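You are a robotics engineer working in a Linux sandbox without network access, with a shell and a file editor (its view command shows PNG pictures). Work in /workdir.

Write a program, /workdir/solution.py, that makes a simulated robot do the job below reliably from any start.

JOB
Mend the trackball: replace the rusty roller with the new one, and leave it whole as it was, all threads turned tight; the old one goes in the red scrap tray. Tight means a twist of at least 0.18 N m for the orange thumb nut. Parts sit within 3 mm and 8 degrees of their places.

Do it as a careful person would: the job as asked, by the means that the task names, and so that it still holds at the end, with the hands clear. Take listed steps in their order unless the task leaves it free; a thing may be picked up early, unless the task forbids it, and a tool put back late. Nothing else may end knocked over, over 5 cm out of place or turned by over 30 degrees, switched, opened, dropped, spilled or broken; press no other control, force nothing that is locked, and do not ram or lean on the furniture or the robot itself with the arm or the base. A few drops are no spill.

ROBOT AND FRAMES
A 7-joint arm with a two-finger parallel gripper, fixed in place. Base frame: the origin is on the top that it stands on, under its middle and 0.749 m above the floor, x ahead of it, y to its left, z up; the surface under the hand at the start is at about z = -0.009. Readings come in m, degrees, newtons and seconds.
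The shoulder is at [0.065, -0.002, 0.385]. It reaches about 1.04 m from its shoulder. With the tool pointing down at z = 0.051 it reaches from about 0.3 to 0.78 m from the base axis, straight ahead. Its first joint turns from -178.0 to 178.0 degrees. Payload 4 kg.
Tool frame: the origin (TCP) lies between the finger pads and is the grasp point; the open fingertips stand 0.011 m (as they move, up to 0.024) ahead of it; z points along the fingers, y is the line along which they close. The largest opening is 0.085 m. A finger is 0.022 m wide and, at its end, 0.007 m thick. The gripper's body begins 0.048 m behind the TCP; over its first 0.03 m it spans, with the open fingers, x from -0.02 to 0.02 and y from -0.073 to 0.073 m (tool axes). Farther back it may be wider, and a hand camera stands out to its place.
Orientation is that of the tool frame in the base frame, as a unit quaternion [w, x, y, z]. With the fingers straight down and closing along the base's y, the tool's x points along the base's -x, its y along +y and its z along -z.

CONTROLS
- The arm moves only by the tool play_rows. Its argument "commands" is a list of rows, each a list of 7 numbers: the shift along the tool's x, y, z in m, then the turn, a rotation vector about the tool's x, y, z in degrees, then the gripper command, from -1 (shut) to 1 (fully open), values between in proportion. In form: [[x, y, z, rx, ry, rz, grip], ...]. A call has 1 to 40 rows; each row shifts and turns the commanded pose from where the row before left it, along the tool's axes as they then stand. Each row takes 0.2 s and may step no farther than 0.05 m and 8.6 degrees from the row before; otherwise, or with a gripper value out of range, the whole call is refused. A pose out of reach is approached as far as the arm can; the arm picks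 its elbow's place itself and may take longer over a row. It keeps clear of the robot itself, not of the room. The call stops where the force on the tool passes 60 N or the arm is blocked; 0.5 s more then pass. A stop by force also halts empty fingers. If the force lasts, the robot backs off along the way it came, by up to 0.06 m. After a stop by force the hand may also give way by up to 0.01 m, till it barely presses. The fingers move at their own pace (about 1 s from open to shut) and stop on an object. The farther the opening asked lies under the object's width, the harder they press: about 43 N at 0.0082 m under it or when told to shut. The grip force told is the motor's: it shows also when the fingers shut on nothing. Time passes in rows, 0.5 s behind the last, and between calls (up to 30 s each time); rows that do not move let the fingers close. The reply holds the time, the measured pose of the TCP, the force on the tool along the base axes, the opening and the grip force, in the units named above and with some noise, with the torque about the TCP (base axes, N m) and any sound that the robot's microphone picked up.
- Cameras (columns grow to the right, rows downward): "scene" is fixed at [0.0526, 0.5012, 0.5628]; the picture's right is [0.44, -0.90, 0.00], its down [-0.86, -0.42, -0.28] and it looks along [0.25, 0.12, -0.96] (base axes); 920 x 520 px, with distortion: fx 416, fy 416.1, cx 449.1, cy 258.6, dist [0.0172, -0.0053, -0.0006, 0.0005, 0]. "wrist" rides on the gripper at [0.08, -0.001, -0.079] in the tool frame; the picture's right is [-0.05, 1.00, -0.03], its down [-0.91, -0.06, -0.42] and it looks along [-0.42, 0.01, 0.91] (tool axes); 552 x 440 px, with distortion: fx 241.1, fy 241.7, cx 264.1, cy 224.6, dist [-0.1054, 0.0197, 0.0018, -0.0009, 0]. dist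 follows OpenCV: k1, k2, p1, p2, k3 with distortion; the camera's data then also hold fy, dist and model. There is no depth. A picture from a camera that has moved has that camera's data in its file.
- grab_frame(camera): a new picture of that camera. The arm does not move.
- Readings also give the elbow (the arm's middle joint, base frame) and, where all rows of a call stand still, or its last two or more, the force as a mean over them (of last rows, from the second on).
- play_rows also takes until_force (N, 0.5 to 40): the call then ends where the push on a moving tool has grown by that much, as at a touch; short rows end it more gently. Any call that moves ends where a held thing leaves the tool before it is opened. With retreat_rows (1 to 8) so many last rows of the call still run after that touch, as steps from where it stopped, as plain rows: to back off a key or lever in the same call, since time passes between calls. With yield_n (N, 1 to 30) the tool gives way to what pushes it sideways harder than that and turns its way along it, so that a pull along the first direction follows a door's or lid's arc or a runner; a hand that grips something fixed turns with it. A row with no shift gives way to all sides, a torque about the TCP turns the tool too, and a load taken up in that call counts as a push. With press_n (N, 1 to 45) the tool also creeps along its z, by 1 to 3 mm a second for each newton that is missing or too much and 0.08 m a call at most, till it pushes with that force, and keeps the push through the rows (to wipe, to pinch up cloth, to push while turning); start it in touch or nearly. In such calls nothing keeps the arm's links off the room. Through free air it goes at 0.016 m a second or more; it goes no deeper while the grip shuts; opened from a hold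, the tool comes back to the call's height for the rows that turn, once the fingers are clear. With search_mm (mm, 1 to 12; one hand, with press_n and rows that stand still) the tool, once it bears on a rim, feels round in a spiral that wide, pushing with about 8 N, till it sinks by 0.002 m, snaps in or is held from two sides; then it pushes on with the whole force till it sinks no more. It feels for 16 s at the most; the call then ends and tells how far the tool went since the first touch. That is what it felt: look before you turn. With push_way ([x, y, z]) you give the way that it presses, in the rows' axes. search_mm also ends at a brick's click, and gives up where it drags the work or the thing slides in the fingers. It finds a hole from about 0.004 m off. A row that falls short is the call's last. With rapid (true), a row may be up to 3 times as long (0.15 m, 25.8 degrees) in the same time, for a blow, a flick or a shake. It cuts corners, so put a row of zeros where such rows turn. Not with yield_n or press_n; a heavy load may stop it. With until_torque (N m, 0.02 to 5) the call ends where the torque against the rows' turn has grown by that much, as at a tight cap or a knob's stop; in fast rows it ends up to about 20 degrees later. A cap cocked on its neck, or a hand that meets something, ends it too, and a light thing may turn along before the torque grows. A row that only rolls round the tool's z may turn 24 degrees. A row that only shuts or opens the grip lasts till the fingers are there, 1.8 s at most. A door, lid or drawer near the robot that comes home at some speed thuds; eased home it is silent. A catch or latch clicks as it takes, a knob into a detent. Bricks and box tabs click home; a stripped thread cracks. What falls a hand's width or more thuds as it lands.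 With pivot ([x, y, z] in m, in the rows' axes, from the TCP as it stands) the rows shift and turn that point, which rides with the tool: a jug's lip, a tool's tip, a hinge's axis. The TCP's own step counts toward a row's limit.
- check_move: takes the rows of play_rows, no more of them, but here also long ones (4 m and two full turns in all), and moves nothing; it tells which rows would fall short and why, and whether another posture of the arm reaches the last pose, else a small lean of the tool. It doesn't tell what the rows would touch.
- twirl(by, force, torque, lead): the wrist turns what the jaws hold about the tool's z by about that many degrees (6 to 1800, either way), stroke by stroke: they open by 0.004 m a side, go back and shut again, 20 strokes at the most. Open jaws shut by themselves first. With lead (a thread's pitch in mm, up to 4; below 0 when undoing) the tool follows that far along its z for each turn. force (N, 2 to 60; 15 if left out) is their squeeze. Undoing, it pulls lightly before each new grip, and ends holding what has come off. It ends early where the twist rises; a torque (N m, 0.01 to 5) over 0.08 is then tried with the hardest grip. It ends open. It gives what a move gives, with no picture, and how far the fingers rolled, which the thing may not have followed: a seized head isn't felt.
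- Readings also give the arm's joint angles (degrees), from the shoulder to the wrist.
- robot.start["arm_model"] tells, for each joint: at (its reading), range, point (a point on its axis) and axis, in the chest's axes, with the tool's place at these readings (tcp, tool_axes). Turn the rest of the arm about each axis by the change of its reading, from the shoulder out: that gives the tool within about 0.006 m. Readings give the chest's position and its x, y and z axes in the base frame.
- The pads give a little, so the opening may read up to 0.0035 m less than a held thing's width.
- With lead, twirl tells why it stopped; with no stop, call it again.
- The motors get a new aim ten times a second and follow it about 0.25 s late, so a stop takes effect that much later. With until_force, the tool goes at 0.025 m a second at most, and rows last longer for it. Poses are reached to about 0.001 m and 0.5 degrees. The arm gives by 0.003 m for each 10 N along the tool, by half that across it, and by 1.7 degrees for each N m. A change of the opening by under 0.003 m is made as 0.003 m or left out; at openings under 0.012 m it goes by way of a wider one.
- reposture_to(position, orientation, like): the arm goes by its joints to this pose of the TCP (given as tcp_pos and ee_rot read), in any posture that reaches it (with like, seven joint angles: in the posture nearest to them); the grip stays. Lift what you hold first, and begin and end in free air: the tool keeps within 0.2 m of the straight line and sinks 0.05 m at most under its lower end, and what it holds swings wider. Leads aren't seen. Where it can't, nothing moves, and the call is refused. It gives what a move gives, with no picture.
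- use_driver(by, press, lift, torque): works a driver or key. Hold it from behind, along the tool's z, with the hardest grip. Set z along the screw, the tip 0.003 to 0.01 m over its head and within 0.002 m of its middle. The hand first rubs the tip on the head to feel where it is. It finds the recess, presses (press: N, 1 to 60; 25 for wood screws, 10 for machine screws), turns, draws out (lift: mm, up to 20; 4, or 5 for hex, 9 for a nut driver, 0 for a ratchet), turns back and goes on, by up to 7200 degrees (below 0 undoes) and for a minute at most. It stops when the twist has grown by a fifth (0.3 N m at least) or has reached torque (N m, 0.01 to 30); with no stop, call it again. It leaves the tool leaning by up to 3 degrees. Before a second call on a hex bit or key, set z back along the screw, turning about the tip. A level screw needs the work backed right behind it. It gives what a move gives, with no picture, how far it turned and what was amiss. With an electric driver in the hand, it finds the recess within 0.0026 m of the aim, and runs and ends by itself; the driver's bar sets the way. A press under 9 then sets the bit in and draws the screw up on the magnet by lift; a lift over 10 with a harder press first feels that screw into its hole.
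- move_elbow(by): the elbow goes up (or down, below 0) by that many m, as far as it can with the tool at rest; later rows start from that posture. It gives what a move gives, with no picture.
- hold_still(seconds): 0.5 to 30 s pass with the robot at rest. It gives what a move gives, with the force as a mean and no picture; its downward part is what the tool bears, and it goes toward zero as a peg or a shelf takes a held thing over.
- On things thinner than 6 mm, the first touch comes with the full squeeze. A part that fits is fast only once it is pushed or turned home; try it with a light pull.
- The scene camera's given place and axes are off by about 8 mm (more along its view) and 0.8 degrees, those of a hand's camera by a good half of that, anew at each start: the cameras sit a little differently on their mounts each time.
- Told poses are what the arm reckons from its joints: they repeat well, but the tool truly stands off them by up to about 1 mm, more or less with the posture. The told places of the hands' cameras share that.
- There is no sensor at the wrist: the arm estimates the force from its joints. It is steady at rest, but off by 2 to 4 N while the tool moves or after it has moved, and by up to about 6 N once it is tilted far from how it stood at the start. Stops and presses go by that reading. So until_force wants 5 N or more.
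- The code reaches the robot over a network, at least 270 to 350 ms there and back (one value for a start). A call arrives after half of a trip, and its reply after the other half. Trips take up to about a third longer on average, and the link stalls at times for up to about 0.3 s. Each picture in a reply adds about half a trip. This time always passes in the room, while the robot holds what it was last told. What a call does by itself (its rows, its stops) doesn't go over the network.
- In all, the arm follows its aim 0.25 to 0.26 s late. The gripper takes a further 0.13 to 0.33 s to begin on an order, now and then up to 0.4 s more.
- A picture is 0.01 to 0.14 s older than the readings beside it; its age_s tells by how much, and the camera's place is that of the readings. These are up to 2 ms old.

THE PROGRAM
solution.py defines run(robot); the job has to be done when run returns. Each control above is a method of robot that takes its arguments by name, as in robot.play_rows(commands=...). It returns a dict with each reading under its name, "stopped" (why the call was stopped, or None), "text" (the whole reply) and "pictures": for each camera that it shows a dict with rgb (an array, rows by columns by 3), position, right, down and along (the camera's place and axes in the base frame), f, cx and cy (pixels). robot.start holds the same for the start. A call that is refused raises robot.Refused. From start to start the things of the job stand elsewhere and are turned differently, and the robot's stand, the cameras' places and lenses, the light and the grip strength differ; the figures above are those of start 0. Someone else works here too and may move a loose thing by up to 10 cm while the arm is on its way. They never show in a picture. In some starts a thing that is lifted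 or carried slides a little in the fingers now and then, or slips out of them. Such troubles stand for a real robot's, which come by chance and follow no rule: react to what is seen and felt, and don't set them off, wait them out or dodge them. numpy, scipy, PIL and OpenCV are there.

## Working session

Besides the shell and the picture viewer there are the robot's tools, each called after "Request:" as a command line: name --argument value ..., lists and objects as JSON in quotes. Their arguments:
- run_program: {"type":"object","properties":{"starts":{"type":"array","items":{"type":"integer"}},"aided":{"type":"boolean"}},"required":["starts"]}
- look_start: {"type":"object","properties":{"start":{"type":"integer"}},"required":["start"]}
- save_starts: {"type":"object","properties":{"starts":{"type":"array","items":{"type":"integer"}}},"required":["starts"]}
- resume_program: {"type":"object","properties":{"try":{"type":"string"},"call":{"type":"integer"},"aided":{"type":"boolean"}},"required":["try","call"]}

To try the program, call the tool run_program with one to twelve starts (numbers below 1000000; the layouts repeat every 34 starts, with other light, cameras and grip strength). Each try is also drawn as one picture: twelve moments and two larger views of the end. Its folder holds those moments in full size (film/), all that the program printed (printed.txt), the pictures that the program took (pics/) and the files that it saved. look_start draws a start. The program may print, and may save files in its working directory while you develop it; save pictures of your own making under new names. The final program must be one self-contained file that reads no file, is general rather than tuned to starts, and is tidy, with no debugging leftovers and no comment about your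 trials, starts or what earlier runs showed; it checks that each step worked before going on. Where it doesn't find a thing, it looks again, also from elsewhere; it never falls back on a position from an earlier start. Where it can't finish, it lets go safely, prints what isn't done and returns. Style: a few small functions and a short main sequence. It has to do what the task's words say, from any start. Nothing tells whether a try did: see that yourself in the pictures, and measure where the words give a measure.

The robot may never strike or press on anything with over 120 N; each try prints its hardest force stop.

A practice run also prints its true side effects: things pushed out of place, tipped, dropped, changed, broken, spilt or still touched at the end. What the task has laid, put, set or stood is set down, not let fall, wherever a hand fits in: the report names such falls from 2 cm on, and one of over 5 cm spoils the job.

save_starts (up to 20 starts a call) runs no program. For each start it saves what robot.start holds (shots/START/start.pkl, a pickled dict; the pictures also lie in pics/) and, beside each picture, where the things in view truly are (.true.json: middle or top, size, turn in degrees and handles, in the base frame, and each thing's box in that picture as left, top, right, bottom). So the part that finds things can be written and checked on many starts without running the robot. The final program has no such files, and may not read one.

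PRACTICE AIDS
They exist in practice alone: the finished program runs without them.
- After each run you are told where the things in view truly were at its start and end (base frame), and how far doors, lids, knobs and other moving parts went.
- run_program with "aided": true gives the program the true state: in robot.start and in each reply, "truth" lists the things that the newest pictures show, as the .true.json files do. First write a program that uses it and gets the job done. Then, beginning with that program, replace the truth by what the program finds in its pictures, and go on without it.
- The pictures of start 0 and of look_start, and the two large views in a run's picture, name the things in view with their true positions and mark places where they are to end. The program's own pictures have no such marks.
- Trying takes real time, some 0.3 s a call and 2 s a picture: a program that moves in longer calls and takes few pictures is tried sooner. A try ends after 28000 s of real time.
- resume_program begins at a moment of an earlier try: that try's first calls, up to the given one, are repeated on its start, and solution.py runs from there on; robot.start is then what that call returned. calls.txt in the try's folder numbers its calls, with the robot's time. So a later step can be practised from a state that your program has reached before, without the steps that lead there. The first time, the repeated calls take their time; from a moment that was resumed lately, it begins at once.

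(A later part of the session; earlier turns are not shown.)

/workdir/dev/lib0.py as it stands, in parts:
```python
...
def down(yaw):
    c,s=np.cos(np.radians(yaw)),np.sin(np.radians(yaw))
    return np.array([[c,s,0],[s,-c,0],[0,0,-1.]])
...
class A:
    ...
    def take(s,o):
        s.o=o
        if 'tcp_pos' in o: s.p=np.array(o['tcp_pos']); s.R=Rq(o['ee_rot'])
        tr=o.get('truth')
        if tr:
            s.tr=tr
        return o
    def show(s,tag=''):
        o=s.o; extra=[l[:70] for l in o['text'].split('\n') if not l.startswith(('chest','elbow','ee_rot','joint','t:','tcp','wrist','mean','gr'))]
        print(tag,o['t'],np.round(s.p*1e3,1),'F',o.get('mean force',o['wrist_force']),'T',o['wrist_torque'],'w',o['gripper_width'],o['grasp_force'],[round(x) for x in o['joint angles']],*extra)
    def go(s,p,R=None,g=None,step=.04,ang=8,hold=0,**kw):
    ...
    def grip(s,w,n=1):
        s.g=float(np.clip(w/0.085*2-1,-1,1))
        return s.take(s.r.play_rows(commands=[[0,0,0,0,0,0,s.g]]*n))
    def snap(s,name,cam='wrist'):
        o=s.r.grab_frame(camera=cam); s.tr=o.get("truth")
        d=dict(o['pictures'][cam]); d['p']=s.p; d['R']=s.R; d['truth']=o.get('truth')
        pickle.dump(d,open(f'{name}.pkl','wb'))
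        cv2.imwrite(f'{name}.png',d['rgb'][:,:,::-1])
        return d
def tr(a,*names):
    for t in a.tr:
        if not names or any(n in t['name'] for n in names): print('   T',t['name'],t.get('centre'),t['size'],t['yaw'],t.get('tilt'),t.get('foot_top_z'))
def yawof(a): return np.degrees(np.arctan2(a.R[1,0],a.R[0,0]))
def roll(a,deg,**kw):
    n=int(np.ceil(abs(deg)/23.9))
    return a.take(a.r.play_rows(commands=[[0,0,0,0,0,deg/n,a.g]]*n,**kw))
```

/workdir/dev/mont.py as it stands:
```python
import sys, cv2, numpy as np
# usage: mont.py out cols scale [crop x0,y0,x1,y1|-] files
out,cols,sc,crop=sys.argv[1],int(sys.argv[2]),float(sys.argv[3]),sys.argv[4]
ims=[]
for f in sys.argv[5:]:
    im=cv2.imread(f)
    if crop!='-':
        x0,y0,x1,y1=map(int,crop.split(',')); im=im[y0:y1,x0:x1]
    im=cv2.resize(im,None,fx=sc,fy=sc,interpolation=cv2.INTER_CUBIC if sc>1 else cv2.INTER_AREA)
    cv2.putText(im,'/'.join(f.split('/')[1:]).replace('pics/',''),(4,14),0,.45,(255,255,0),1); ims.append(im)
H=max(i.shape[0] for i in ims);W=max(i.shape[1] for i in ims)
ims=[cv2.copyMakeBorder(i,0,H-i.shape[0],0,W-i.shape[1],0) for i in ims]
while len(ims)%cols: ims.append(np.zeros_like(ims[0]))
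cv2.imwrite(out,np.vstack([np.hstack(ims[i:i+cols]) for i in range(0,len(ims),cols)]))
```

View /workdir/dev/m.png

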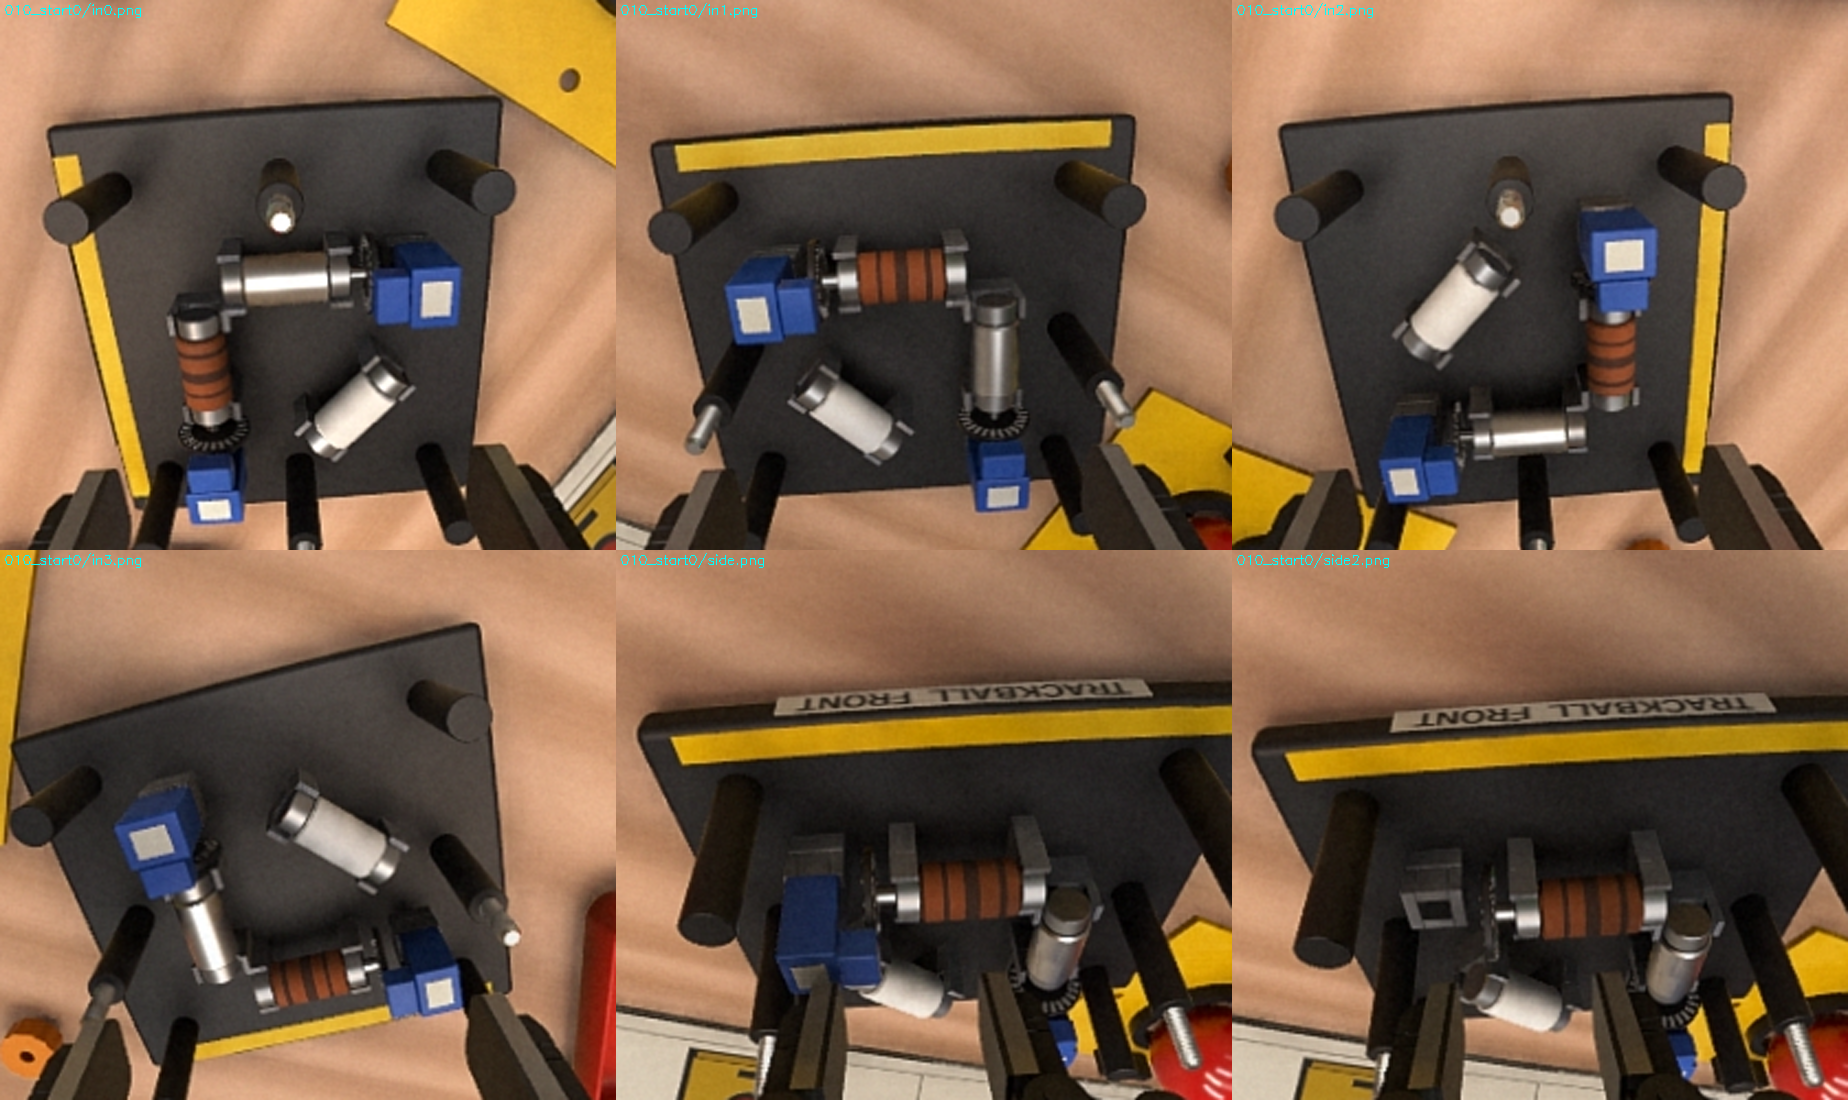

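View /workdir/dev/m2.png

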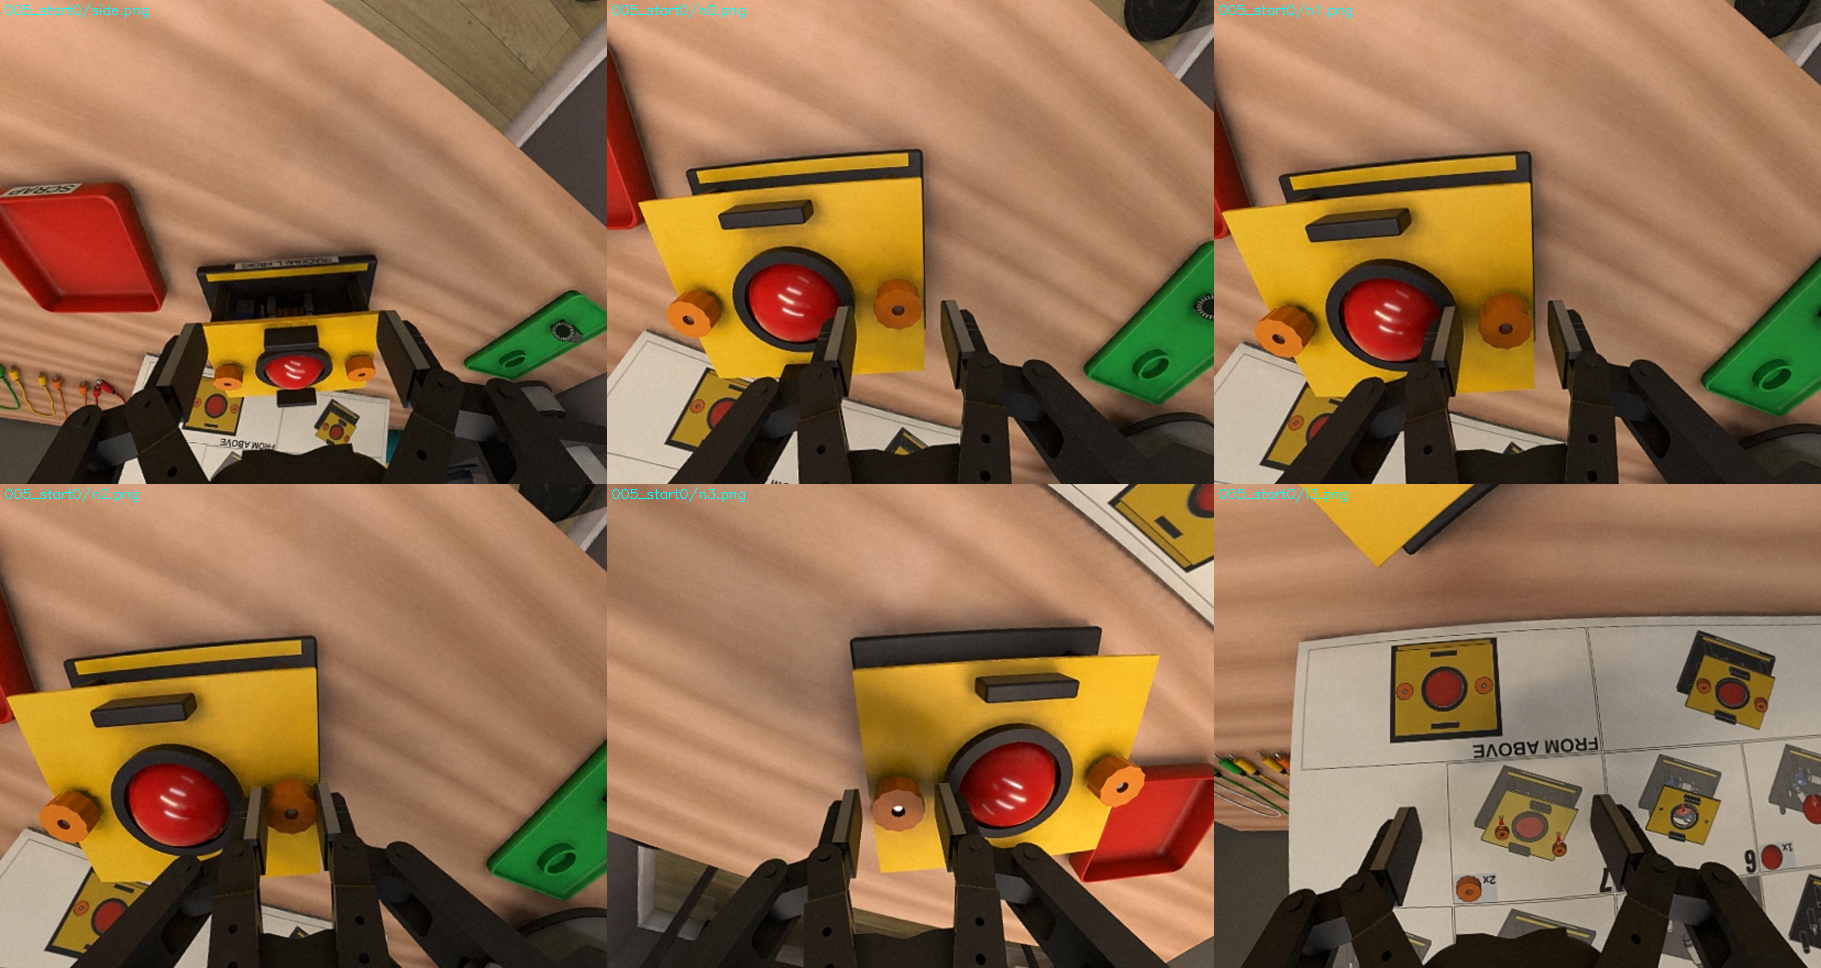

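```bash
cd /workdir; R=runs/010_start0; python3 dev/mont.py dev/m2.png 4 2.2 170,190,370,370 $R/s[02456].png $R/r[023].png; sed -n '143,210p' $R/calls.txt | tr '\n' ';' | sed 's/ s play_rows/p/g; s/ s grab_frame/g/g'
```

```text
143 438.5p;144 440.6p;145 442.0p;146 445.6p;147 445.9g;148 448.1p;149 448.4g;150 449.8p;151 450.1g;152 452.4p;153 453.8p;154 455.2p;155 456.6p;156 457.0g;157 458.7p;158 460.1p;159 462.5p;160 462.8g;161 466.2p;162 466.5g;163 469.8p;164 470.1g;165 473.3p;166 473.6g;167 477.2p;168 479.0p;169 481.9p;170 483.0p;171 483.3g;172 486.6p;173 487.8p;174 488.1g;175 490.0p;176 490.3g;177 492.5p;178 492.8g;179 494.6p;180 494.9g;181 497.5p;182 497.8g;183 498.9p;184 501.3p;185 503.5p;186 505.5p;187 507.1p;188 508.1p;189 508.4g;190 511.8p;191 512.1g;192 514.1p;193 515.9p;194 517.1p;195 517.4g;196 520.8p;197 521.8p;198 522.1g;199 523.7p;200 525.6p;201 525.9g;202 528.0p;203 528.3g;204 530.8p;205 531.1g;206 532.5p;207 534.6p;208 536.1p;
```

View /workdir/dev/m2.png

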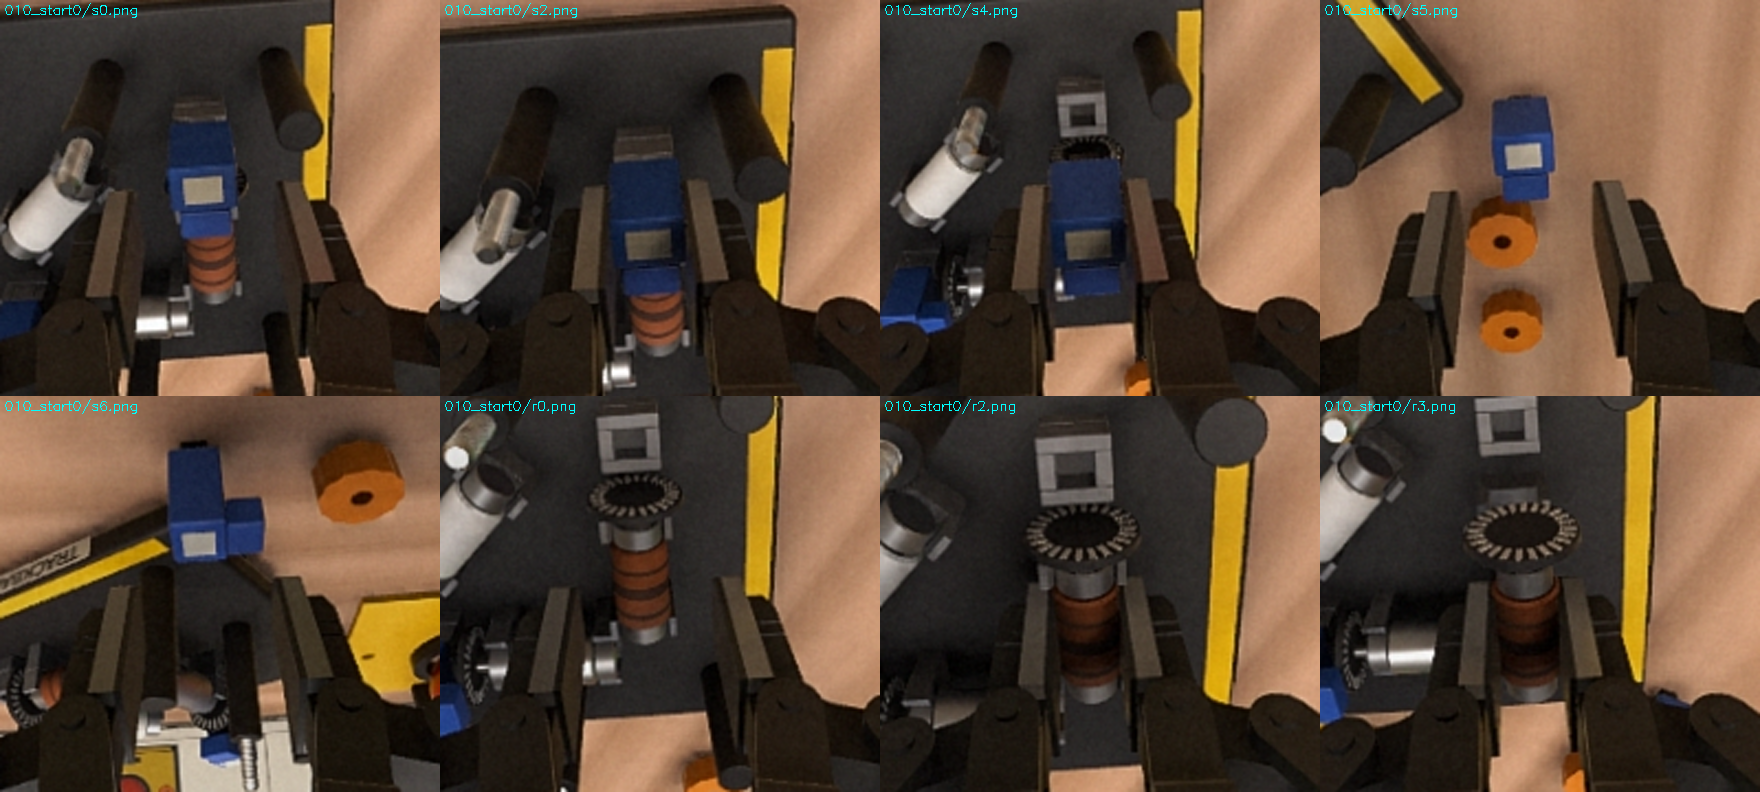

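```bash
cd /workdir; cat >> dev/lib0.py <<'E'
Z=np.array([0,0,1.])
def settle(a,p,R,n=3,v=False):
    p=np.array(p,float)
    for i in range(n):
        a.go(p,R,hold=1)
        e=(a.p-p)*1e3; r=Rot.from_matrix(a.R@R.T).as_rotvec(degrees=True)
        if v: print('  err',e.round(2),r.round(2))
        if np.abs(e).max()<.25: break
def get(a,name,i=0):
    return np.array([t for t in a.tr if name in t['name']][i]['centre'])
E
cat dev/lib0.py > solution.py; cat >> solution.py <<'E'
def run(robot):
    a=A(robot); a.g=-1
    c=np.array([.123,.592,0]); ex=np.array([np.cos(np.radians(120)),np.sin(np.radians(120)),0]); ey=np.cross([0,0,1],ex)
    p=np.array([.1487,.6084,.0421])
    a.go(p+Z*.07); a.go(p+Z*.07+ey*.04); a.snap('e0'); a.go(p+Z*.07-ex*.05);a.snap('e1'); a.go(p+Z*.07+ey*.03,down(30));a.snap('e2'); a.go(p+Z*.07,down(120))
    for d in (ex*.0015,ex*.003,ey*.002,ey*.004,ex*0):
        settle(a,p+Z*.015+d,down(120),4,True)
        a.go(a.p-Z*.02,step=.002,until_force=7); a.show('ins'); a.snap('t'); tr(a,'rusty')
        if d.any(): a.go(a.p+Z*.02)
    a.grip(.028); a.go(a.p+Z*.09); a.snap('t'); tr(a,'rusty')
    a.grip(.035)
    a.go([.2504,.55,.13],down(90)); settle(a,[.2504,.55,.0355],down(90)); a.grip(0,2); a.show('grip'); a.go(a.p+Z*.1); a.snap('s'); tr(a,'sensor')
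    p=np.array([.1282,.643,.0578])
    a.go(p+Z*.08,down(120)); settle(a,p+Z*.012,down(120),4,True); a.snap('s1'); tr(a,'sensor')
    a.go(a.p-Z*.02,step=.002,until_force=7); a.show('ins'); a.snap('s2'); tr(a,'sensor')
    for i in range(4):
        a.go(a.p-Z*.002,hold=3); a.show('push')
    a.snap('s3'); tr(a,'sensor')
    a.go(a.p+Z*.006,hold=3); a.show('back')
    a.grip(.03); a.go(a.p+Z*.07); a.snap('s4'); tr(a,'sensor')
    a.grip(.08); a.go([.077,.402,.13],down(90)); a.go([.077,.402,.03],until_force=8); a.show('balldn'); a.grip(0,2); a.show('grip')
    a.go(a.p+Z*.1); a.go(c+Z*.13,down(75)); a.go(c+Z*.065); a.go(c+Z*.05,step=.002,until_force=6); a.show('ballset'); a.grip(.075); a.go(c+Z*.13); a.snap('b'); tr(a,'red ball','cover')
    a.grip(.025)
    g=get(a,'cover')*[1,1,0]+[.056,0,0]
    a.go(g+Z*.13,down(90)); settle(a,g+Z*.023,down(90)); a.grip(0,2); a.show('grip'); a.go(a.p+Z*.11); a.snap('c0'); tr(a,'cover')
    p=np.array([.1715,.6191,.0837])
    a.go(p+Z*.05,down(120)); settle(a,p+Z*.022,down(120),4,True); a.snap('c1'); tr(a,'cover')
    a.go(a.p-Z*.028,step=.002,until_force=7); a.show('ins'); a.snap('c2'); tr(a,'cover')
E
```

```text
(no output)
```

Request:
resume_program --try "runs/010_start0" --call 204 --aided true

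```text
start 0: the program ran to its end; ended at 664 s after 92 calls; force stops 0; side effects: tb cover is still touched; picture: runs/011_start0/film.png
truly, at the start (base frame, m): trackball base middle [0.123, 0.592, 0.03], turned 120.0 degrees; new roller middle [0.247, 0.204, 0.012], turned 89.0 degrees; red ball middle [0.123, 0.592, 0.047], turned 120.0 degrees; trackball cover middle [0.123, 0.592, 0.062], turned 120.0 degrees; orange thumb nut middle [0.154, 0.54, 0.064], turned 120.0 degrees; orange thumb nut middle [0.092, 0.645, 0.064], turned 120.0 degrees; rusty roller middle [0.148, 0.612, 0.024], turned 120.0 degrees; scrap top [0.125, 0.804, -0.005], turned 117.0 degrees; spares tray middle [0.205, 0.2, 0.002], turned 89.0 degrees; trackball leaflet middle [-0.131, 0.516, 0.123], turned 91.0 degrees
truly, at the end (base frame, m): trackball base middle [0.123, 0.592, 0.03], turned 120.0 degrees; new roller middle [0.247, 0.204, 0.012], turned 89.0 degrees; red ball middle [0.123, 0.592, 0.047], turned 121.0 degrees; trackball cover middle [0.123, 0.591, 0.064], turned 120.0 degrees; orange thumb nut middle [0.241, 0.501, -0.001], turned 179.0 degrees; orange thumb nut middle [0.241, 0.451, -0.001], turned -84.0 degrees; scrap top [0.125, 0.804, -0.005], turned 117.0 degrees; red scrap tray middle [0.125, 0.804, 0.005], turned 117.0 degrees; trackball leaflet middle [-0.131, 0.516, 0.123], turned 91.0 degrees; orange lead plug middle [-0.194, 0.807, -0.003], turned 91.0 degrees; spares tray middle [0.205, 0.2, 0.002], turned 89.0 degrees; orange lead plug middle [-0.195, 0.847, -0.003], turned 91.0 degrees
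row 6: the force on the tool changed by as much as was aske
   T optical sensor [0.13, 0.641, 0.039] [0.025, 0.019, 0.035] 120.0 1 [0.021, 0.056]
   T optical sensor [0.105, 0.546, 0.031] [0.025, 0.019, 0.035] -150.0 0 [0.014, 0.049]
push 609.3 [128.5 643.9  66.6] F [-0.76, -1.31, 3.07] T [-0.01, -0.09, -0.03] w 0.0188 42.6 [76, 68, -18, 56, 20, 58, 26]
push 610.9 [128.4 643.9  66.6] F [-0.91, -2.86, 6.22] T [-0.05, -0.09, -0.03] w 0.0188 42.8 [76, 68, -18, 56, 20, 58, 26]
push 612.6 [128.5 643.8  66.5] F [-1.25, -3.07, 8.87] T [-0.06, -0.04, -0.01] w 0.0188 42.7 [76, 68, -18, 56, 20, 58, 26]
push 614.2 [128.5 643.9  66.5] F [-1.24, -4.6, 12.1] T [-0.1, -0.04, 0.0] w 0.0188 42.3 [76, 68, -18, 56, 20, 58, 26]
   T optical sensor [0.13, 0.641, 0.039] [0.025, 0.019, 0.035] 120.0 1 [0.021, 0.056]
   T optical sensor [0.105, 0.546, 0.031] [0.025, 0.019, 0.035] -150.0 0 [0.014, 0.049]
back 616.4 [128.5 643.7  66.5] F [-1.16, -0.06, 2.85] T [0.05, -0.09, -0.03] w 0.0188 42.9 [76, 68, -18, 56, 20, 58, 26]
   T optical sensor [0.13, 0.64, 0.033] [0.025, 0.019, 0.035] 120.0 0 [0.015, 0.05]
   T optical sensor [0.105, 0.546, 0.031] [0.025, 0.019, 0.035] -150.0 0 [0.014, 0.049]
balldn 628.9 [ 76.8 401.8  29.8] F [-0.1, -0.1, 0.4] T [-0.02, -0.01, 0.05] w 0.0808 0.0 [84, 52, -5, 115, 16, 14, -12]
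grip 630.9 [ 76.9 402.   30.5] F [0.01, -0.2, 0.63] T [0.0, 0.01, 0.04] w 0.06 41.3 [84, 52, -5, 115, 16, 14, -12]
ballset 637.9 [123.1 591.8  56.7] F [1.1, 0.2, -1.9] T [-0.09, 0.15, -0.05] w 0.06 41.5 [80, 62, -7, 72, 9, 46, -14] stopped in row 7: the force on the tool changed by as much as was aske
   T red ball [0.123, 0.592, 0.047] [0.06, 0.06, 0.06] 121.0 1 [0.016, 0.078]
   T trackball cover [0.076, 0.402, 0.001] [0.154, 0.135, 0.021] 90.0 0 [-0.009, 0.012]
grip 650.9 [132.  401.7  22.7] F [1.62, 0.17, 0.23] T [-0.1, 0.08, -0.04] w 0.0084 42.7 [76, 53, -5, 113, 18, 15, -7]
   T trackball cover [0.076, 0.402, 0.104] [0.154, 0.135, 0.021] 90.0 5 [0.085, 0.123]
  err [-0.6 -0.5 -0.3] [ 0.  0. -0.]
  err [0.3 0.2 0.6] [ 0.06  0.1  -0.  ]
  err [0.3 0.  0. ] [ 0.06  0.1  -0.  ]
  err [0.3 0.  0.1] [ 0.06  0.1  -0.  ]
   T trackball cover [0.123, 0.591, 0.078] [0.154, 0.135, 0.021] 120.0 2 [0.063, 0.092]
ins 663.2 [171.6 619.3  91.3] F [-0.2, 0.2, -0.5] T [0.01, -0.11, -0.08] w 0.0084 42.6 [71, 64, -20, 62, 22, 57, 28] stopped in row 11: the force on the tool changed by as much as was ask
   T trackball cover [0.123, 0.591, 0.064] [0.154, 0.135, 0.021] 120.0 2 [0.052, 0.077]
```

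```bash
cd /workdir; R=runs/011_start0; sed 's/stopped in row.*/STOP/; s/\[0.0[0-9]*, 0.0[0-9]*, 0.0[0-9]*\] //' $R/printed.txt | grep -v '0.105, 0.54'| head -50; tail -1 $R/calls.txt
```

```text
  err [-0.05 -0.2   0.2 ] [ 0.  0. -0.]
ins 546.4 [148.4 609.   42.1] F [0.4, -2.0, 1.4] T [0.2, -0.06, -0.01] w 0.0164 42.7 [74, 67, -17, 66, 20, 50, 26] STOP
   T rusty roller [0.147, 0.612, 0.024] 120.0 0 [0.011, 0.038]
  err [ 0.2 -0.5  0.5] [ 0.   0.  -0.1]
  err [-0.2  0.3  0.4] [ 0.   0.  -0.1]
  err [ 0.   0.7 -0.9] [ 0.   0.  -0.1]
  err [ 0.3 -0.6  0.7] [0.   0.   0.41]
ins 555.1 [147.4 610.7  50.8] F [-0.2, -1.6, 0.9] T [0.18, -0.04, -0.11] w 0.0164 42.5 [74, 66, -17, 66, 20, 51, 26] STOP
   T rusty roller [0.146, 0.614, 0.033] 120.0 0 [0.019, 0.046]
  err [-0.47  0.9   0.8 ] [ 0.28 -0.43 -0.1 ]
  err [-0.17 -0.2  -0.6 ] [ 0.   0.  -0.1]
  err [-0.07 -0.1   0.6 ] [ 0.   0.  -0.1]
  err [-0.07 -0.2   0.5 ] [ 0.   0.  -0.1]
ins 565.0 [148.2 608.1  42.2] F [0.9, -0.5, 0.4] T [0.09, 0.05, -0.04] w 0.0164 42.9 [74, 67, -17, 67, 20, 50, 26] STOP
   T rusty roller [0.147, 0.611, 0.024] 120.0 0 [0.011, 0.038]
  err [-0.54  1.1   0.5 ] [0.   0.   0.51]
  err [0.06 0.   0.  ] [ 0.   0.  -0.1]
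ins 572.0 [148.5 607.4  42.1] F [1.2, 0.1, 1.3] T [0.1, 0.15, 0.03] w 0.0164 42.6 [74, 66, -17, 67, 21, 49, 25] STOP
   T rusty roller [0.147, 0.61, 0.024] 120.0 1 [0.011, 0.038]
  err [ 0.2  1.  -0.1] [ 0.08 -0.31 -0.  ]
  err [-0.1 -0.4 -0.1] [-0.04  0.16 -0.  ]
  err [0.1 0.3 0. ] [-0.04  0.16 -0.  ]
  err [0.2 0.4 0.3] [-0.04  0.16 -0.  ]
ins 581.3 [148.6 608.9  42.1] F [-0.1, -0.7, 1.1] T [0.07, 0.1, 0.0] w 0.0164 42.6 [74, 67, -17, 66, 20, 50, 26] STOP
   T rusty roller [0.147, 0.612, 0.024] 120.0 0 [0.011, 0.038]
   T rusty roller [0.147, 0.612, 0.024] 120.0 0 [0.011, 0.038]
grip 594.4 [250.5 549.3  35.6] F [1.13, -0.32, 0.94] T [0.03, 0.18, -0.13] w 0.0188 42.5 [65, 63, -11, 76, 14, 42, 9]
   T optical sensor [0.25, 0.546, 0.107] 89.0 0 [0.089, 0.124]
  err [ 0.6 -0.1  1.3] [ 0.1  -0.06  0.41]
  err [-0.2 -0.4 -0.4] [ 0.1  -0.06 -0.1 ]
  err [-0.2 -0.4 -0.4] [ 0.1  -0.06 -0.1 ]
  err [0.4 0.8 0.1] [-0.13  0.47 -0.1 ]
   T optical sensor [0.13, 0.641, 0.043] 120.0 1 [0.025, 0.06]
ins 607.2 [128.3 643.6  66.3] F [-0.7, -0.1, -0.2] T [0.04, -0.08, -0.02] w 0.0188 43.1 [76, 68, -18, 56, 20, 58, 26] STOP
   T optical sensor [0.13, 0.641, 0.039] 120.0 1 [0.021, 0.056]
push 609.3 [128.5 643.9  66.6] F [-0.76, -1.31, 3.07] T [-0.01, -0.09, -0.03] w 0.0188 42.6 [76, 68, -18, 56, 20, 58, 26]
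push 610.9 [128.4 643.9  66.6] F [-0.91, -2.86, 6.22] T [-0.05, -0.09, -0.03] w 0.0188 42.8 [76, 68, -18, 56, 20, 58, 26]
push 612.6 [128.5 643.8  66.5] F [-1.25, -3.07, 8.87] T [-0.06, -0.04, -0.01] w 0.0188 42.7 [76, 68, -18, 56, 20, 58, 26]
push 614.2 [128.5 643.9  66.5] F [-1.24, -4.6, 12.1] T [-0.1, -0.04, 0.0] w 0.0188 42.3 [76, 68, -18, 56, 20, 58, 26]
   T optical sensor [0.13, 0.641, 0.039] 120.0 1 [0.021, 0.056]
back 616.4 [128.5 643.7  66.5] F [-1.16, -0.06, 2.85] T [0.05, -0.09, -0.03] w 0.0188 42.9 [76, 68, -18, 56, 20, 58, 26]
   T optical sensor [0.13, 0.64, 0.033] 120.0 0 [0.015, 0.05]
balldn 628.9 [ 76.8 401.8  29.8] F [-0.1, -0.1, 0.4] T [-0.02, -0.01, 0.05] w 0.0808 0.0 [84, 52, -5, 115, 16, 14, -12]
grip 630.9 [ 76.9 402.   30.5] F [0.01, -0.2, 0.63] T w 0.06 41.3 [84, 52, -5, 115, 16, 14, -12]
ballset 637.9 [123.1 591.8  56.7] F [1.1, 0.2, -1.9] T [-0.09, 0.15, -0.05] w 0.06 41.5 [80, 62, -7, 72, 9, 46, -14] STOP
   T red ball [0.123, 0.592, 0.047] 121.0 1 [0.016, 0.078]
   T trackball cover [0.076, 0.402, 0.001] [0.154, 0.135, 0.021] 90.0 0 [-0.009, 0.012]
grip 650.9 [132.  401.7  22.7] F [1.62, 0.17, 0.23] T [-0.1, 0.08, -0.04] w 0.0084 42.7 [76, 53, -5, 113, 18, 15, -7]
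   T trackball cover [0.076, 0.402, 0.104] [0.154, 0.135, 0.021] 90.0 5 [0.085, 0.123]
  err [-0.6 -0.5 -0.3] [ 0.  0. -0.]
296 663.5 s grab_frame
```

```bash
cd /workdir; R=runs/011_start0; python3 dev/mont.py dev/m2.png 4 1.3 0,100,350,380 runs/009_start0/cov4.png runs/009_start0/cov5.png $R/c[012].png $R/e[012].png
```

```text
(no output)
```

View /workdir/dev/m2.png

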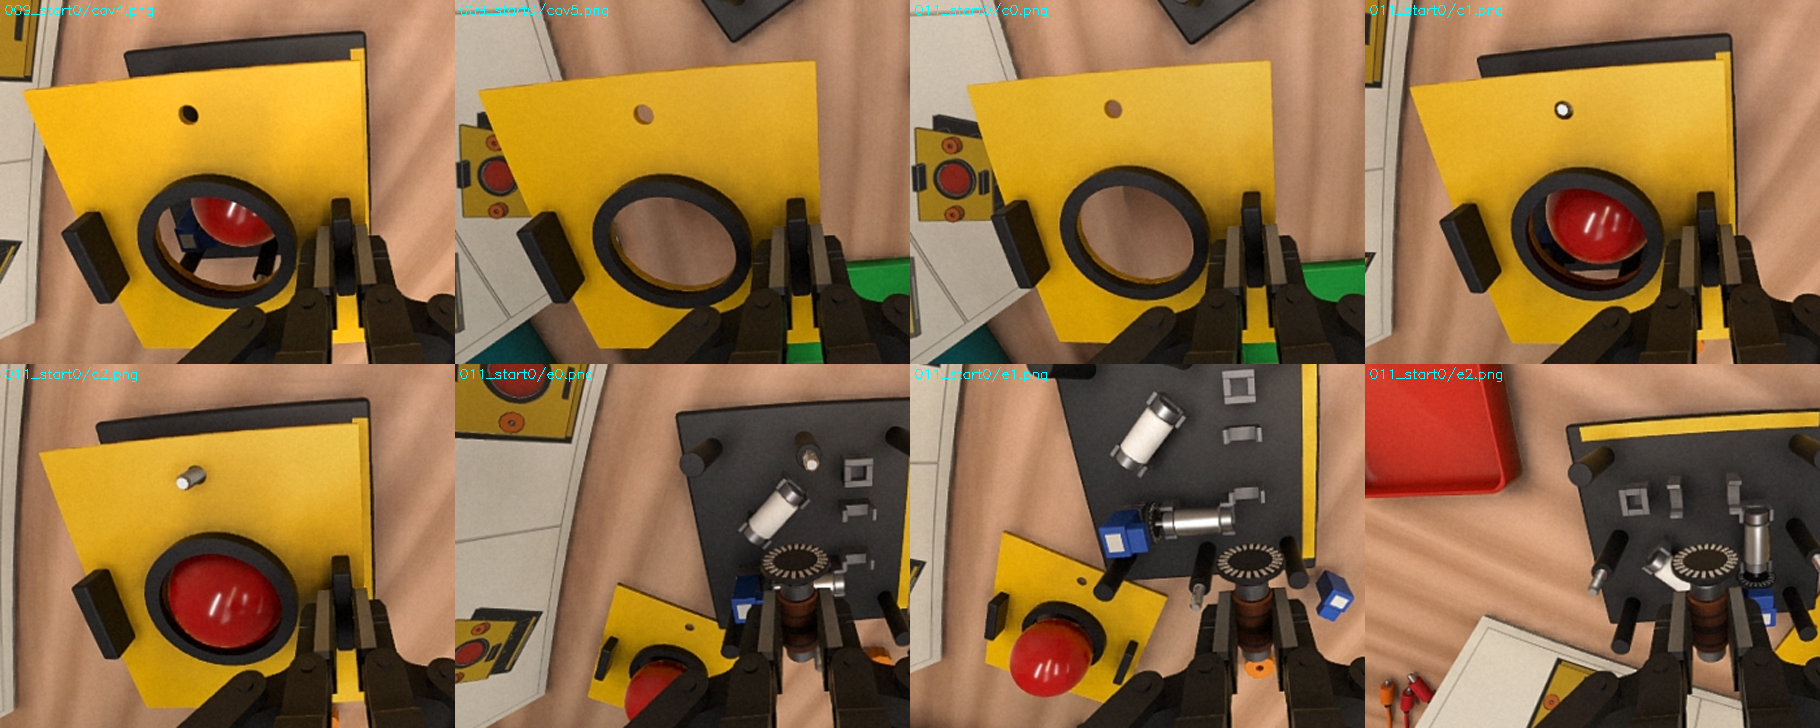

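```bash
cd /workdir; sed -i 's/l\[:70\]/l[:150].replace("the force on the tool changed by as much as was asked; the commanded pose now lies on the row\x27s line, as far along as the tool got","F")/' dev/lib0.py; cat dev/lib0.py > solution.py; cat >> solution.py <<'E'
def run(robot):
    a=A(robot); a.g=-1
    c=np.array([.123,.592,0]); ex=np.array([np.cos(np.radians(120)),np.sin(np.radians(120)),0]); ey=np.cross([0,0,1],ex)
    def nut():
        a.snap('t'); print('    ',[(t['centre'],t['yaw'],t['tilt'],t['foot_top_z']) for t in a.tr if 'nut' in t['name'] and t['centre'][2]>.03])
    a.grip(.025); a.go(a.p+Z*.04); a.grip(.04)
    a.go([.241,.451,.13],down(90)); settle(a,[.241,.451,.017],down(90),2); a.grip(0); a.show('grip'); a.go(a.p+Z*.11)
    p=np.array([.1539,.5391,0])
    a.go(p+Z*.125,down(170)); settle(a,p+Z*.102,down(170),3,True); nut()
    a.go(a.p-Z*.02,step=.002,until_force=6); a.show('ins'); nut()
    a.take(robot.play_rows(commands=[[0,0,0,0,0,0,-1]]*5,press_n=6,search_mm=3)); a.show('search'); nut()
    for i in range(9):
        roll(a,210,until_torque=.25); a.show('roll')
        if i<2: nut()
        if a.o['stopped']: break
        a.take(robot.play_rows(commands=[[0,0,0,0,0,0,-.15]]+[[0,0,0,0,0,-210/9,-.15]]*9+[[0,0,.0006,0,0,0,-.15],[0,0,0,0,0,0,-1]]))
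    nut()
    for i in range(3):
        a.take(robot.twirl(by=720,force=20,lead=1.0,torque=.3)); a.show('twirl'); print(a.o['stopped']); nut()
        if a.o['stopped']: break
    a.grip(0,3); a.show('grip')
    for i in range(8):
        a.take(robot.play_rows(commands=[[0,0,0,0,0,2,-1]]*4+[[0,0,0,0,0,0,-1]]*2)); a.show('more %.1f'%yawof(a)); nut()
    a.grip(.036,3); a.show('open');a.grip(0,3)
    for i in range(3):
        a.go(a.p+ex*.002,hold=3); a.show('side')
    a.snap('t'); tr(a,'base')
E
```

```text
(no output)
```

Request:
resume_program --try "runs/011_start0" --call 295 --aided true

```text
start 0: the program ran to its end; ended at 837 s after 63 calls; force stops 0; side effects: tb nut1 is still touched; picture: runs/012_start0/film.png
truly, at the start (base frame, m): trackball base middle [0.123, 0.592, 0.03], turned 120.0 degrees; new roller middle [0.247, 0.204, 0.012], turned 89.0 degrees; red ball middle [0.123, 0.592, 0.047], turned 120.0 degrees; trackball cover middle [0.123, 0.592, 0.062], turned 120.0 degrees; orange thumb nut middle [0.154, 0.54, 0.064], turned 120.0 degrees; orange thumb nut middle [0.092, 0.645, 0.064], turned 120.0 degrees; rusty roller middle [0.148, 0.612, 0.024], turned 120.0 degrees; scrap top [0.125, 0.804, -0.005], turned 117.0 degrees; spares tray middle [0.205, 0.2, 0.002], turned 89.0 degrees; trackball leaflet middle [-0.131, 0.516, 0.123], turned 91.0 degrees
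truly, at the end (base frame, m): trackball base middle [0.128, 0.586, 0.03], turned 121.0 degrees; new roller middle [0.247, 0.204, 0.012], turned 89.0 degrees; red ball middle [0.128, 0.586, 0.047], turned 122.0 degrees; trackball cover middle [0.127, 0.587, 0.062], turned 121.0 degrees; orange thumb nut middle [0.241, 0.501, -0.001], turned 179.0 degrees; orange thumb nut middle [0.159, 0.534, 0.064], turned 167.0 degrees; scrap top [0.125, 0.804, -0.005], turned 117.0 degrees; trackball leaflet middle [-0.131, 0.516, 0.123], turned 91.0 degrees; red scrap tray middle [0.125, 0.804, 0.005], turned 117.0 degrees; spares tray middle [0.205, 0.2, 0.002], turned 89.0 degrees; red lead plug middle [-0.168, 0.773, -0.003], turned 128.0 degrees
 -56, 57, -82]
     [([0.159, 0.534, 0.064], -89.0, 0, [0.056, 0.072])]
twirl 805.4 [159.  533.4  80.6] F [0.26, -0.84, 0.12] T [0.12, 0.03, -0.07] w 0.038 0.0 [80, 54, 1, 86, -1, 40, -5] fingers rolled: 71.0 strokes: 3 stopped: the twist at the wrist rose to the torque asked for
the twist at the wrist rose to the torque asked for
     [([0.159, 0.534, 0.064], 178.0, 0, [0.056, 0.072])]
grip 808.1 [159.  533.3  80.7] F [0.27, -0.9, 0.25] T [0.11, 0.3, -0.1] w 0.0252 42.6 [80, 54, 1, 86, -1, 40, -5]
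more 65.9 810.2 [159.1 533.4  80.6] F [1.61, -0.96, 0.23] T [0.24, 0.33, 0.11] w 0.0256 43.0 [81, 54, 2, 86, -3, 40, -11]
     [([0.159, 0.534, 0.064], 173.0, 0, [0.056, 0.072])]
more 58.0 812.7 [159.1 533.4  80.5] F [1.78, -1.06, 0.07] T [0.3, 0.37, 0.19] w 0.0256 42.2 [82, 54, 4, 86, -6, 40, -17]
     [([0.159, 0.534, 0.064], 168.0, 0, [0.056, 0.072])]
more 50.1 815.2 [159.2 533.4  80.4] F [1.13, -0.19, 1.14] T [0.03, 0.15, 0.16] w 0.026 42.7 [83, 54, 6, 86, -8, 40, -23]
     [([0.159, 0.534, 0.064], 168.0, 0, [0.056, 0.072])]
more 41.5 817.7 [159.5 533.6  80.4] F [0.09, -1.19, 0.83] T [0.28, 0.09, -0.01] w 0.026 43.0 [84, 54, 8, 86, -11, 41, -30]
     [([0.159, 0.534, 0.064], 168.0, 0, [0.056, 0.072])]
more 33.8 820.2 [159.2 533.3  80.4] F [1.84, 0.24, 0.27] T [0.01, 0.35, 0.06] w 0.0252 42.8 [85, 54, 10, 86, -13, 41, -35]
     [([0.159, 0.534, 0.064], 168.0, 0, [0.056, 0.072])]
more 26.2 822.7 [159.3 533.3  80.3] F [1.06, -0.3, 0.79] T [-0.17, 0.21, 0.36] w 0.026 42.1 [86, 54, 12, 86, -15, 41, -41]
     [([0.159, 0.534, 0.064], 167.0, 0, [0.056, 0.072])]
more 17.7 825.3 [159.5 533.4  80.3] F [0.24, -0.68, 0.46] T [-0.26, 0.01, 0.14] w 0.026 41.9 [87, 55, 14, 86, -18, 41, -48]
     [([0.159, 0.534, 0.064], 167.0, 0, [0.056, 0.072])]
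more 9.5 827.7 [159.  533.2  80.3] F [1.08, -0.45, 1.4] T [0.15, 0.19, 0.14] w 0.026 43.0 [88, 55, 16, 86, -20, 42, -54]
     [([0.159, 0.534, 0.064], 167.0, 0, [0.056, 0.072])]
open 830.0 [159.3 533.   80.9] F [1.51, -1.39, 0.94] T [0.02, 0.11, -0.04] w 0.0364 0.0 [88, 55, 16, 86, -20, 42, -54]
side 833.6 [158.8 533.4  81.2] F [0.21, -3.88, 3.77] T [0.08, 0.19, -0.02] w 0.026 42.7 [88, 55, 16, 86, -20, 42, -55]
side 835.2 [158.8 533.5  81.2] F [1.03, -6.87, 5.1] T [0.08, 0.24, -0.05] w 0.026 43.0 [89, 55, 16, 86, -20, 43, -55]
side 836.9 [158.8 533.6  81.1] F [1.81, -10.07, 6.54] T [0.13, 0.14, -0.09] w 0.026 42.5 [89, 55, 16, 86, -20, 43, -55]
   T trackball base [0.128, 0.586, 0.03] [0.168, 0.156, 0.079] 121.0 0 [-0.009, 0.07]
```

```bash
cd /workdir; R=runs/012_start0; head -34 $R/printed.txt; tail -1 $R/calls.txt; grep -n ' 60[3-7]\.' runs/011_start0/calls.txt
```

```text
grip 674.2 [241.2 451.7  17. ] F [0.86, -0.41, -0.17] T [0.02, 0.18, 0.07] w 0.026 42.8 [62, 58, -10, 97, 19, 26, 6]
  err [0.7 0.8 0.6] [-0.09  0.24  0.02]
  err [ 0.3 -0.5 -0.3] [-0.09  0.24  0.02]
  err [-0.4  0.   0.3] [ 0.21 -0.25  0.02]
     [([0.155, 0.54, 0.084], -3.0, 0, [0.076, 0.092])]
ins 686.0 [153.2 539.1  94.5] F [0.3, -0.6, -0.2] T [-0.03, 0.05, -0.07] w 0.026 42.3 [63, 58, -32, 84, 38, 48, 62] stopped in row 7: F
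     [([0.154, 0.54, 0.076], -3.0, 0, [0.068, 0.084])]
search 701.2 [160.6 535.1  87. ] F [0.52, -0.89, 5.9] T [-0.14, 0.12, -0.01] w 0.0256 42.5 [62, 59, -31, 85, 37, 48, 60] the tool went since the first touch: [0.0073, -0.0037, -0.0009]
     [([0.161, 0.536, 0.07], 0.0, 0, [0.062, 0.078])]
roll 706.1 [161.2 534.3  86.3] F [2.8, 2.7, -1.5] T [-0.08, 0.12, 0.03] w 0.0256 43.2 [104, 61, 44, 87, -49, 53, -86]
     [([0.161, 0.535, 0.069], 150.0, 0, [0.061, 0.077])]
roll 716.6 [161.3 532.9  85.8] F [4.3, -2.1, 0.2] T [-0.07, 0.2, -0.04] w 0.0256 43.2 [105, 62, 48, 87, -52, 55, -84]
     [([0.16, 0.534, 0.068], -60.0, 0, [0.06, 0.076])]
roll 728.5 [160.6 533.2  84.7] F [5.1, -0.6, 0.1] T [-0.14, 0.15, -0.05] w 0.0256 42.9 [105, 62, 48, 87, -53, 55, -84]
roll 738.6 [160.1 533.2  84.1] F [2.6, -2.8, 1.1] T [0.03, 0.07, -0.03] w 0.0256 42.8 [105, 62, 47, 87, -52, 55, -85]
roll 747.7 [159.7 533.3  83.4] F [2.7, -2.7, 0.1] T [-0.04, 0.3, 0.02] w 0.0256 43.0 [104, 61, 46, 87, -51, 54, -85]
roll 756.9 [159.6 533.4  82.8] F [1.5, -1.7, 0.8] T [0.05, 0.41, 0.02] w 0.0256 42.4 [106, 62, 48, 87, -53, 55, -84]
roll 766.2 [159.3 533.4  82.3] F [0.4, -0.6, 0.4] T [-0.05, 0.06, -0.03] w 0.0256 42.7 [105, 62, 48, 87, -53, 55, -84]
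roll 775.4 [158.6 534.   81.7] F [0.0, -1.3, -0.5] T [0.03, 0.39, -0.07] w 0.0252 42.7 [106, 63, 49, 87, -54, 56, -84]
roll 784.7 [158.9 533.6  81.1] F [-1.1, -2.6, 0.7] T [-0.17, 0.27, -0.08] w 0.0252 42.6 [107, 64, 51, 87, -56, 57, -82]
     [([0.159, 0.534, 0.064], -89.0, 0, [0.056, 0.072])]
twirl 805.4 [159.  533.4  80.6] F [0.26, -0.84, 0.12] T [0.12, 0.03, -0.07] w 0.038 0.0 [80, 54, 1, 86, -1, 40, -5] fingers rolled: 71.0 strokes: 3 stopped: the twist at the wrist rose to the torque asked for
the twist at the wrist rose to the torque asked for
     [([0.159, 0.534, 0.064], 178.0, 0, [0.056, 0.072])]
grip 808.1 [159.  533.3  80.7] F [0.27, -0.9, 0.25] T [0.11, 0.3, -0.1] w 0.0252 42.6 [80, 54, 1, 86, -1, 40, -5]
more 65.9 810.2 [159.1 533.4  80.6] F [1.61, -0.96, 0.23] T [0.24, 0.33, 0.11] w 0.0256 43.0 [81, 54, 2, 86, -3, 40, -11]
     [([0.159, 0.534, 0.064], 173.0, 0, [0.056, 0.072])]
more 58.0 812.7 [159.1 533.4  80.5] F [1.78, -1.06, 0.07] T [0.3, 0.37, 0.19] w 0.0256 42.2 [82, 54, 4, 86, -6, 40, -17]
     [([0.159, 0.534, 0.064], 168.0, 0, [0.056, 0.072])]
more 50.1 815.2 [159.2 533.4  80.4] F [1.13, -0.19, 1.14] T [0.03, 0.15, 0.16] w 0.026 42.7 [83, 54, 6, 86, -8, 40, -23]
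     [([0.159, 0.534, 0.064], 168.0, 0, [0.056, 0.072])]
more 41.5 817.7 [159.5 533.6  80.4] F [0.09, -1.19, 0.83] T [0.28, 0.09, -0.01] w 0.026 43.0 [84, 54, 8, 86, -11, 41, -30]
     [([0.159, 0.534, 0.064], 168.0, 0, [0.056, 0.072])]
more 33.8 820.2 [159.2 533.3  80.4] F [1.84, 0.24, 0.27] T [0.01, 0.35, 0.06] w 0.0252 42.8 [85, 54, 10, 86, -13, 41, -35]
358 837.2 s grab_frame
256:256 603.4 s play_rows
257:257 604.6 s play_rows
258:258 605.0 s grab_frame
259:259 607.2 s play_rows
260:260 607.5 s grab_frame
```

```bash
cd /workdir; grep ' 784\.' runs/012_start0/calls.txt; cat dev/lib0.py > solution.py; cat >> solution.py <<'E'
def run(robot):
    a=A(robot); a.g=-1
    def nut():
        a.snap('t'); return [(t['yaw']) for t in a.tr if 'base' in t['name'] or 'nut' in t['name'] and t['centre'][2]>.03]
    a.grip(.036); roll(a,-150); a.grip(0); roll(a,20)
    for th in (.08,.12,.16,.2,.25,.3,.35,.4,.5,.6,.8):
        y0=yawof(a)
        a.take(robot.play_rows(commands=[[0,0,0,0,0,1.5,-1]]*40,until_torque=th))
        print(th,round(y0-yawof(a),1),a.o['wrist_torque'],a.o['wrist_force'],a.o['gripper_width'],nut(),(a.o['stopped'] or '')[:60],a.o.get('heard'))
        a.grip(.036); roll(a,-20); roll(a,4);a.grip(0,3); print('     zero',a.o['wrist_torque'])
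E
```

```text
331 784.7 s play_rows
```

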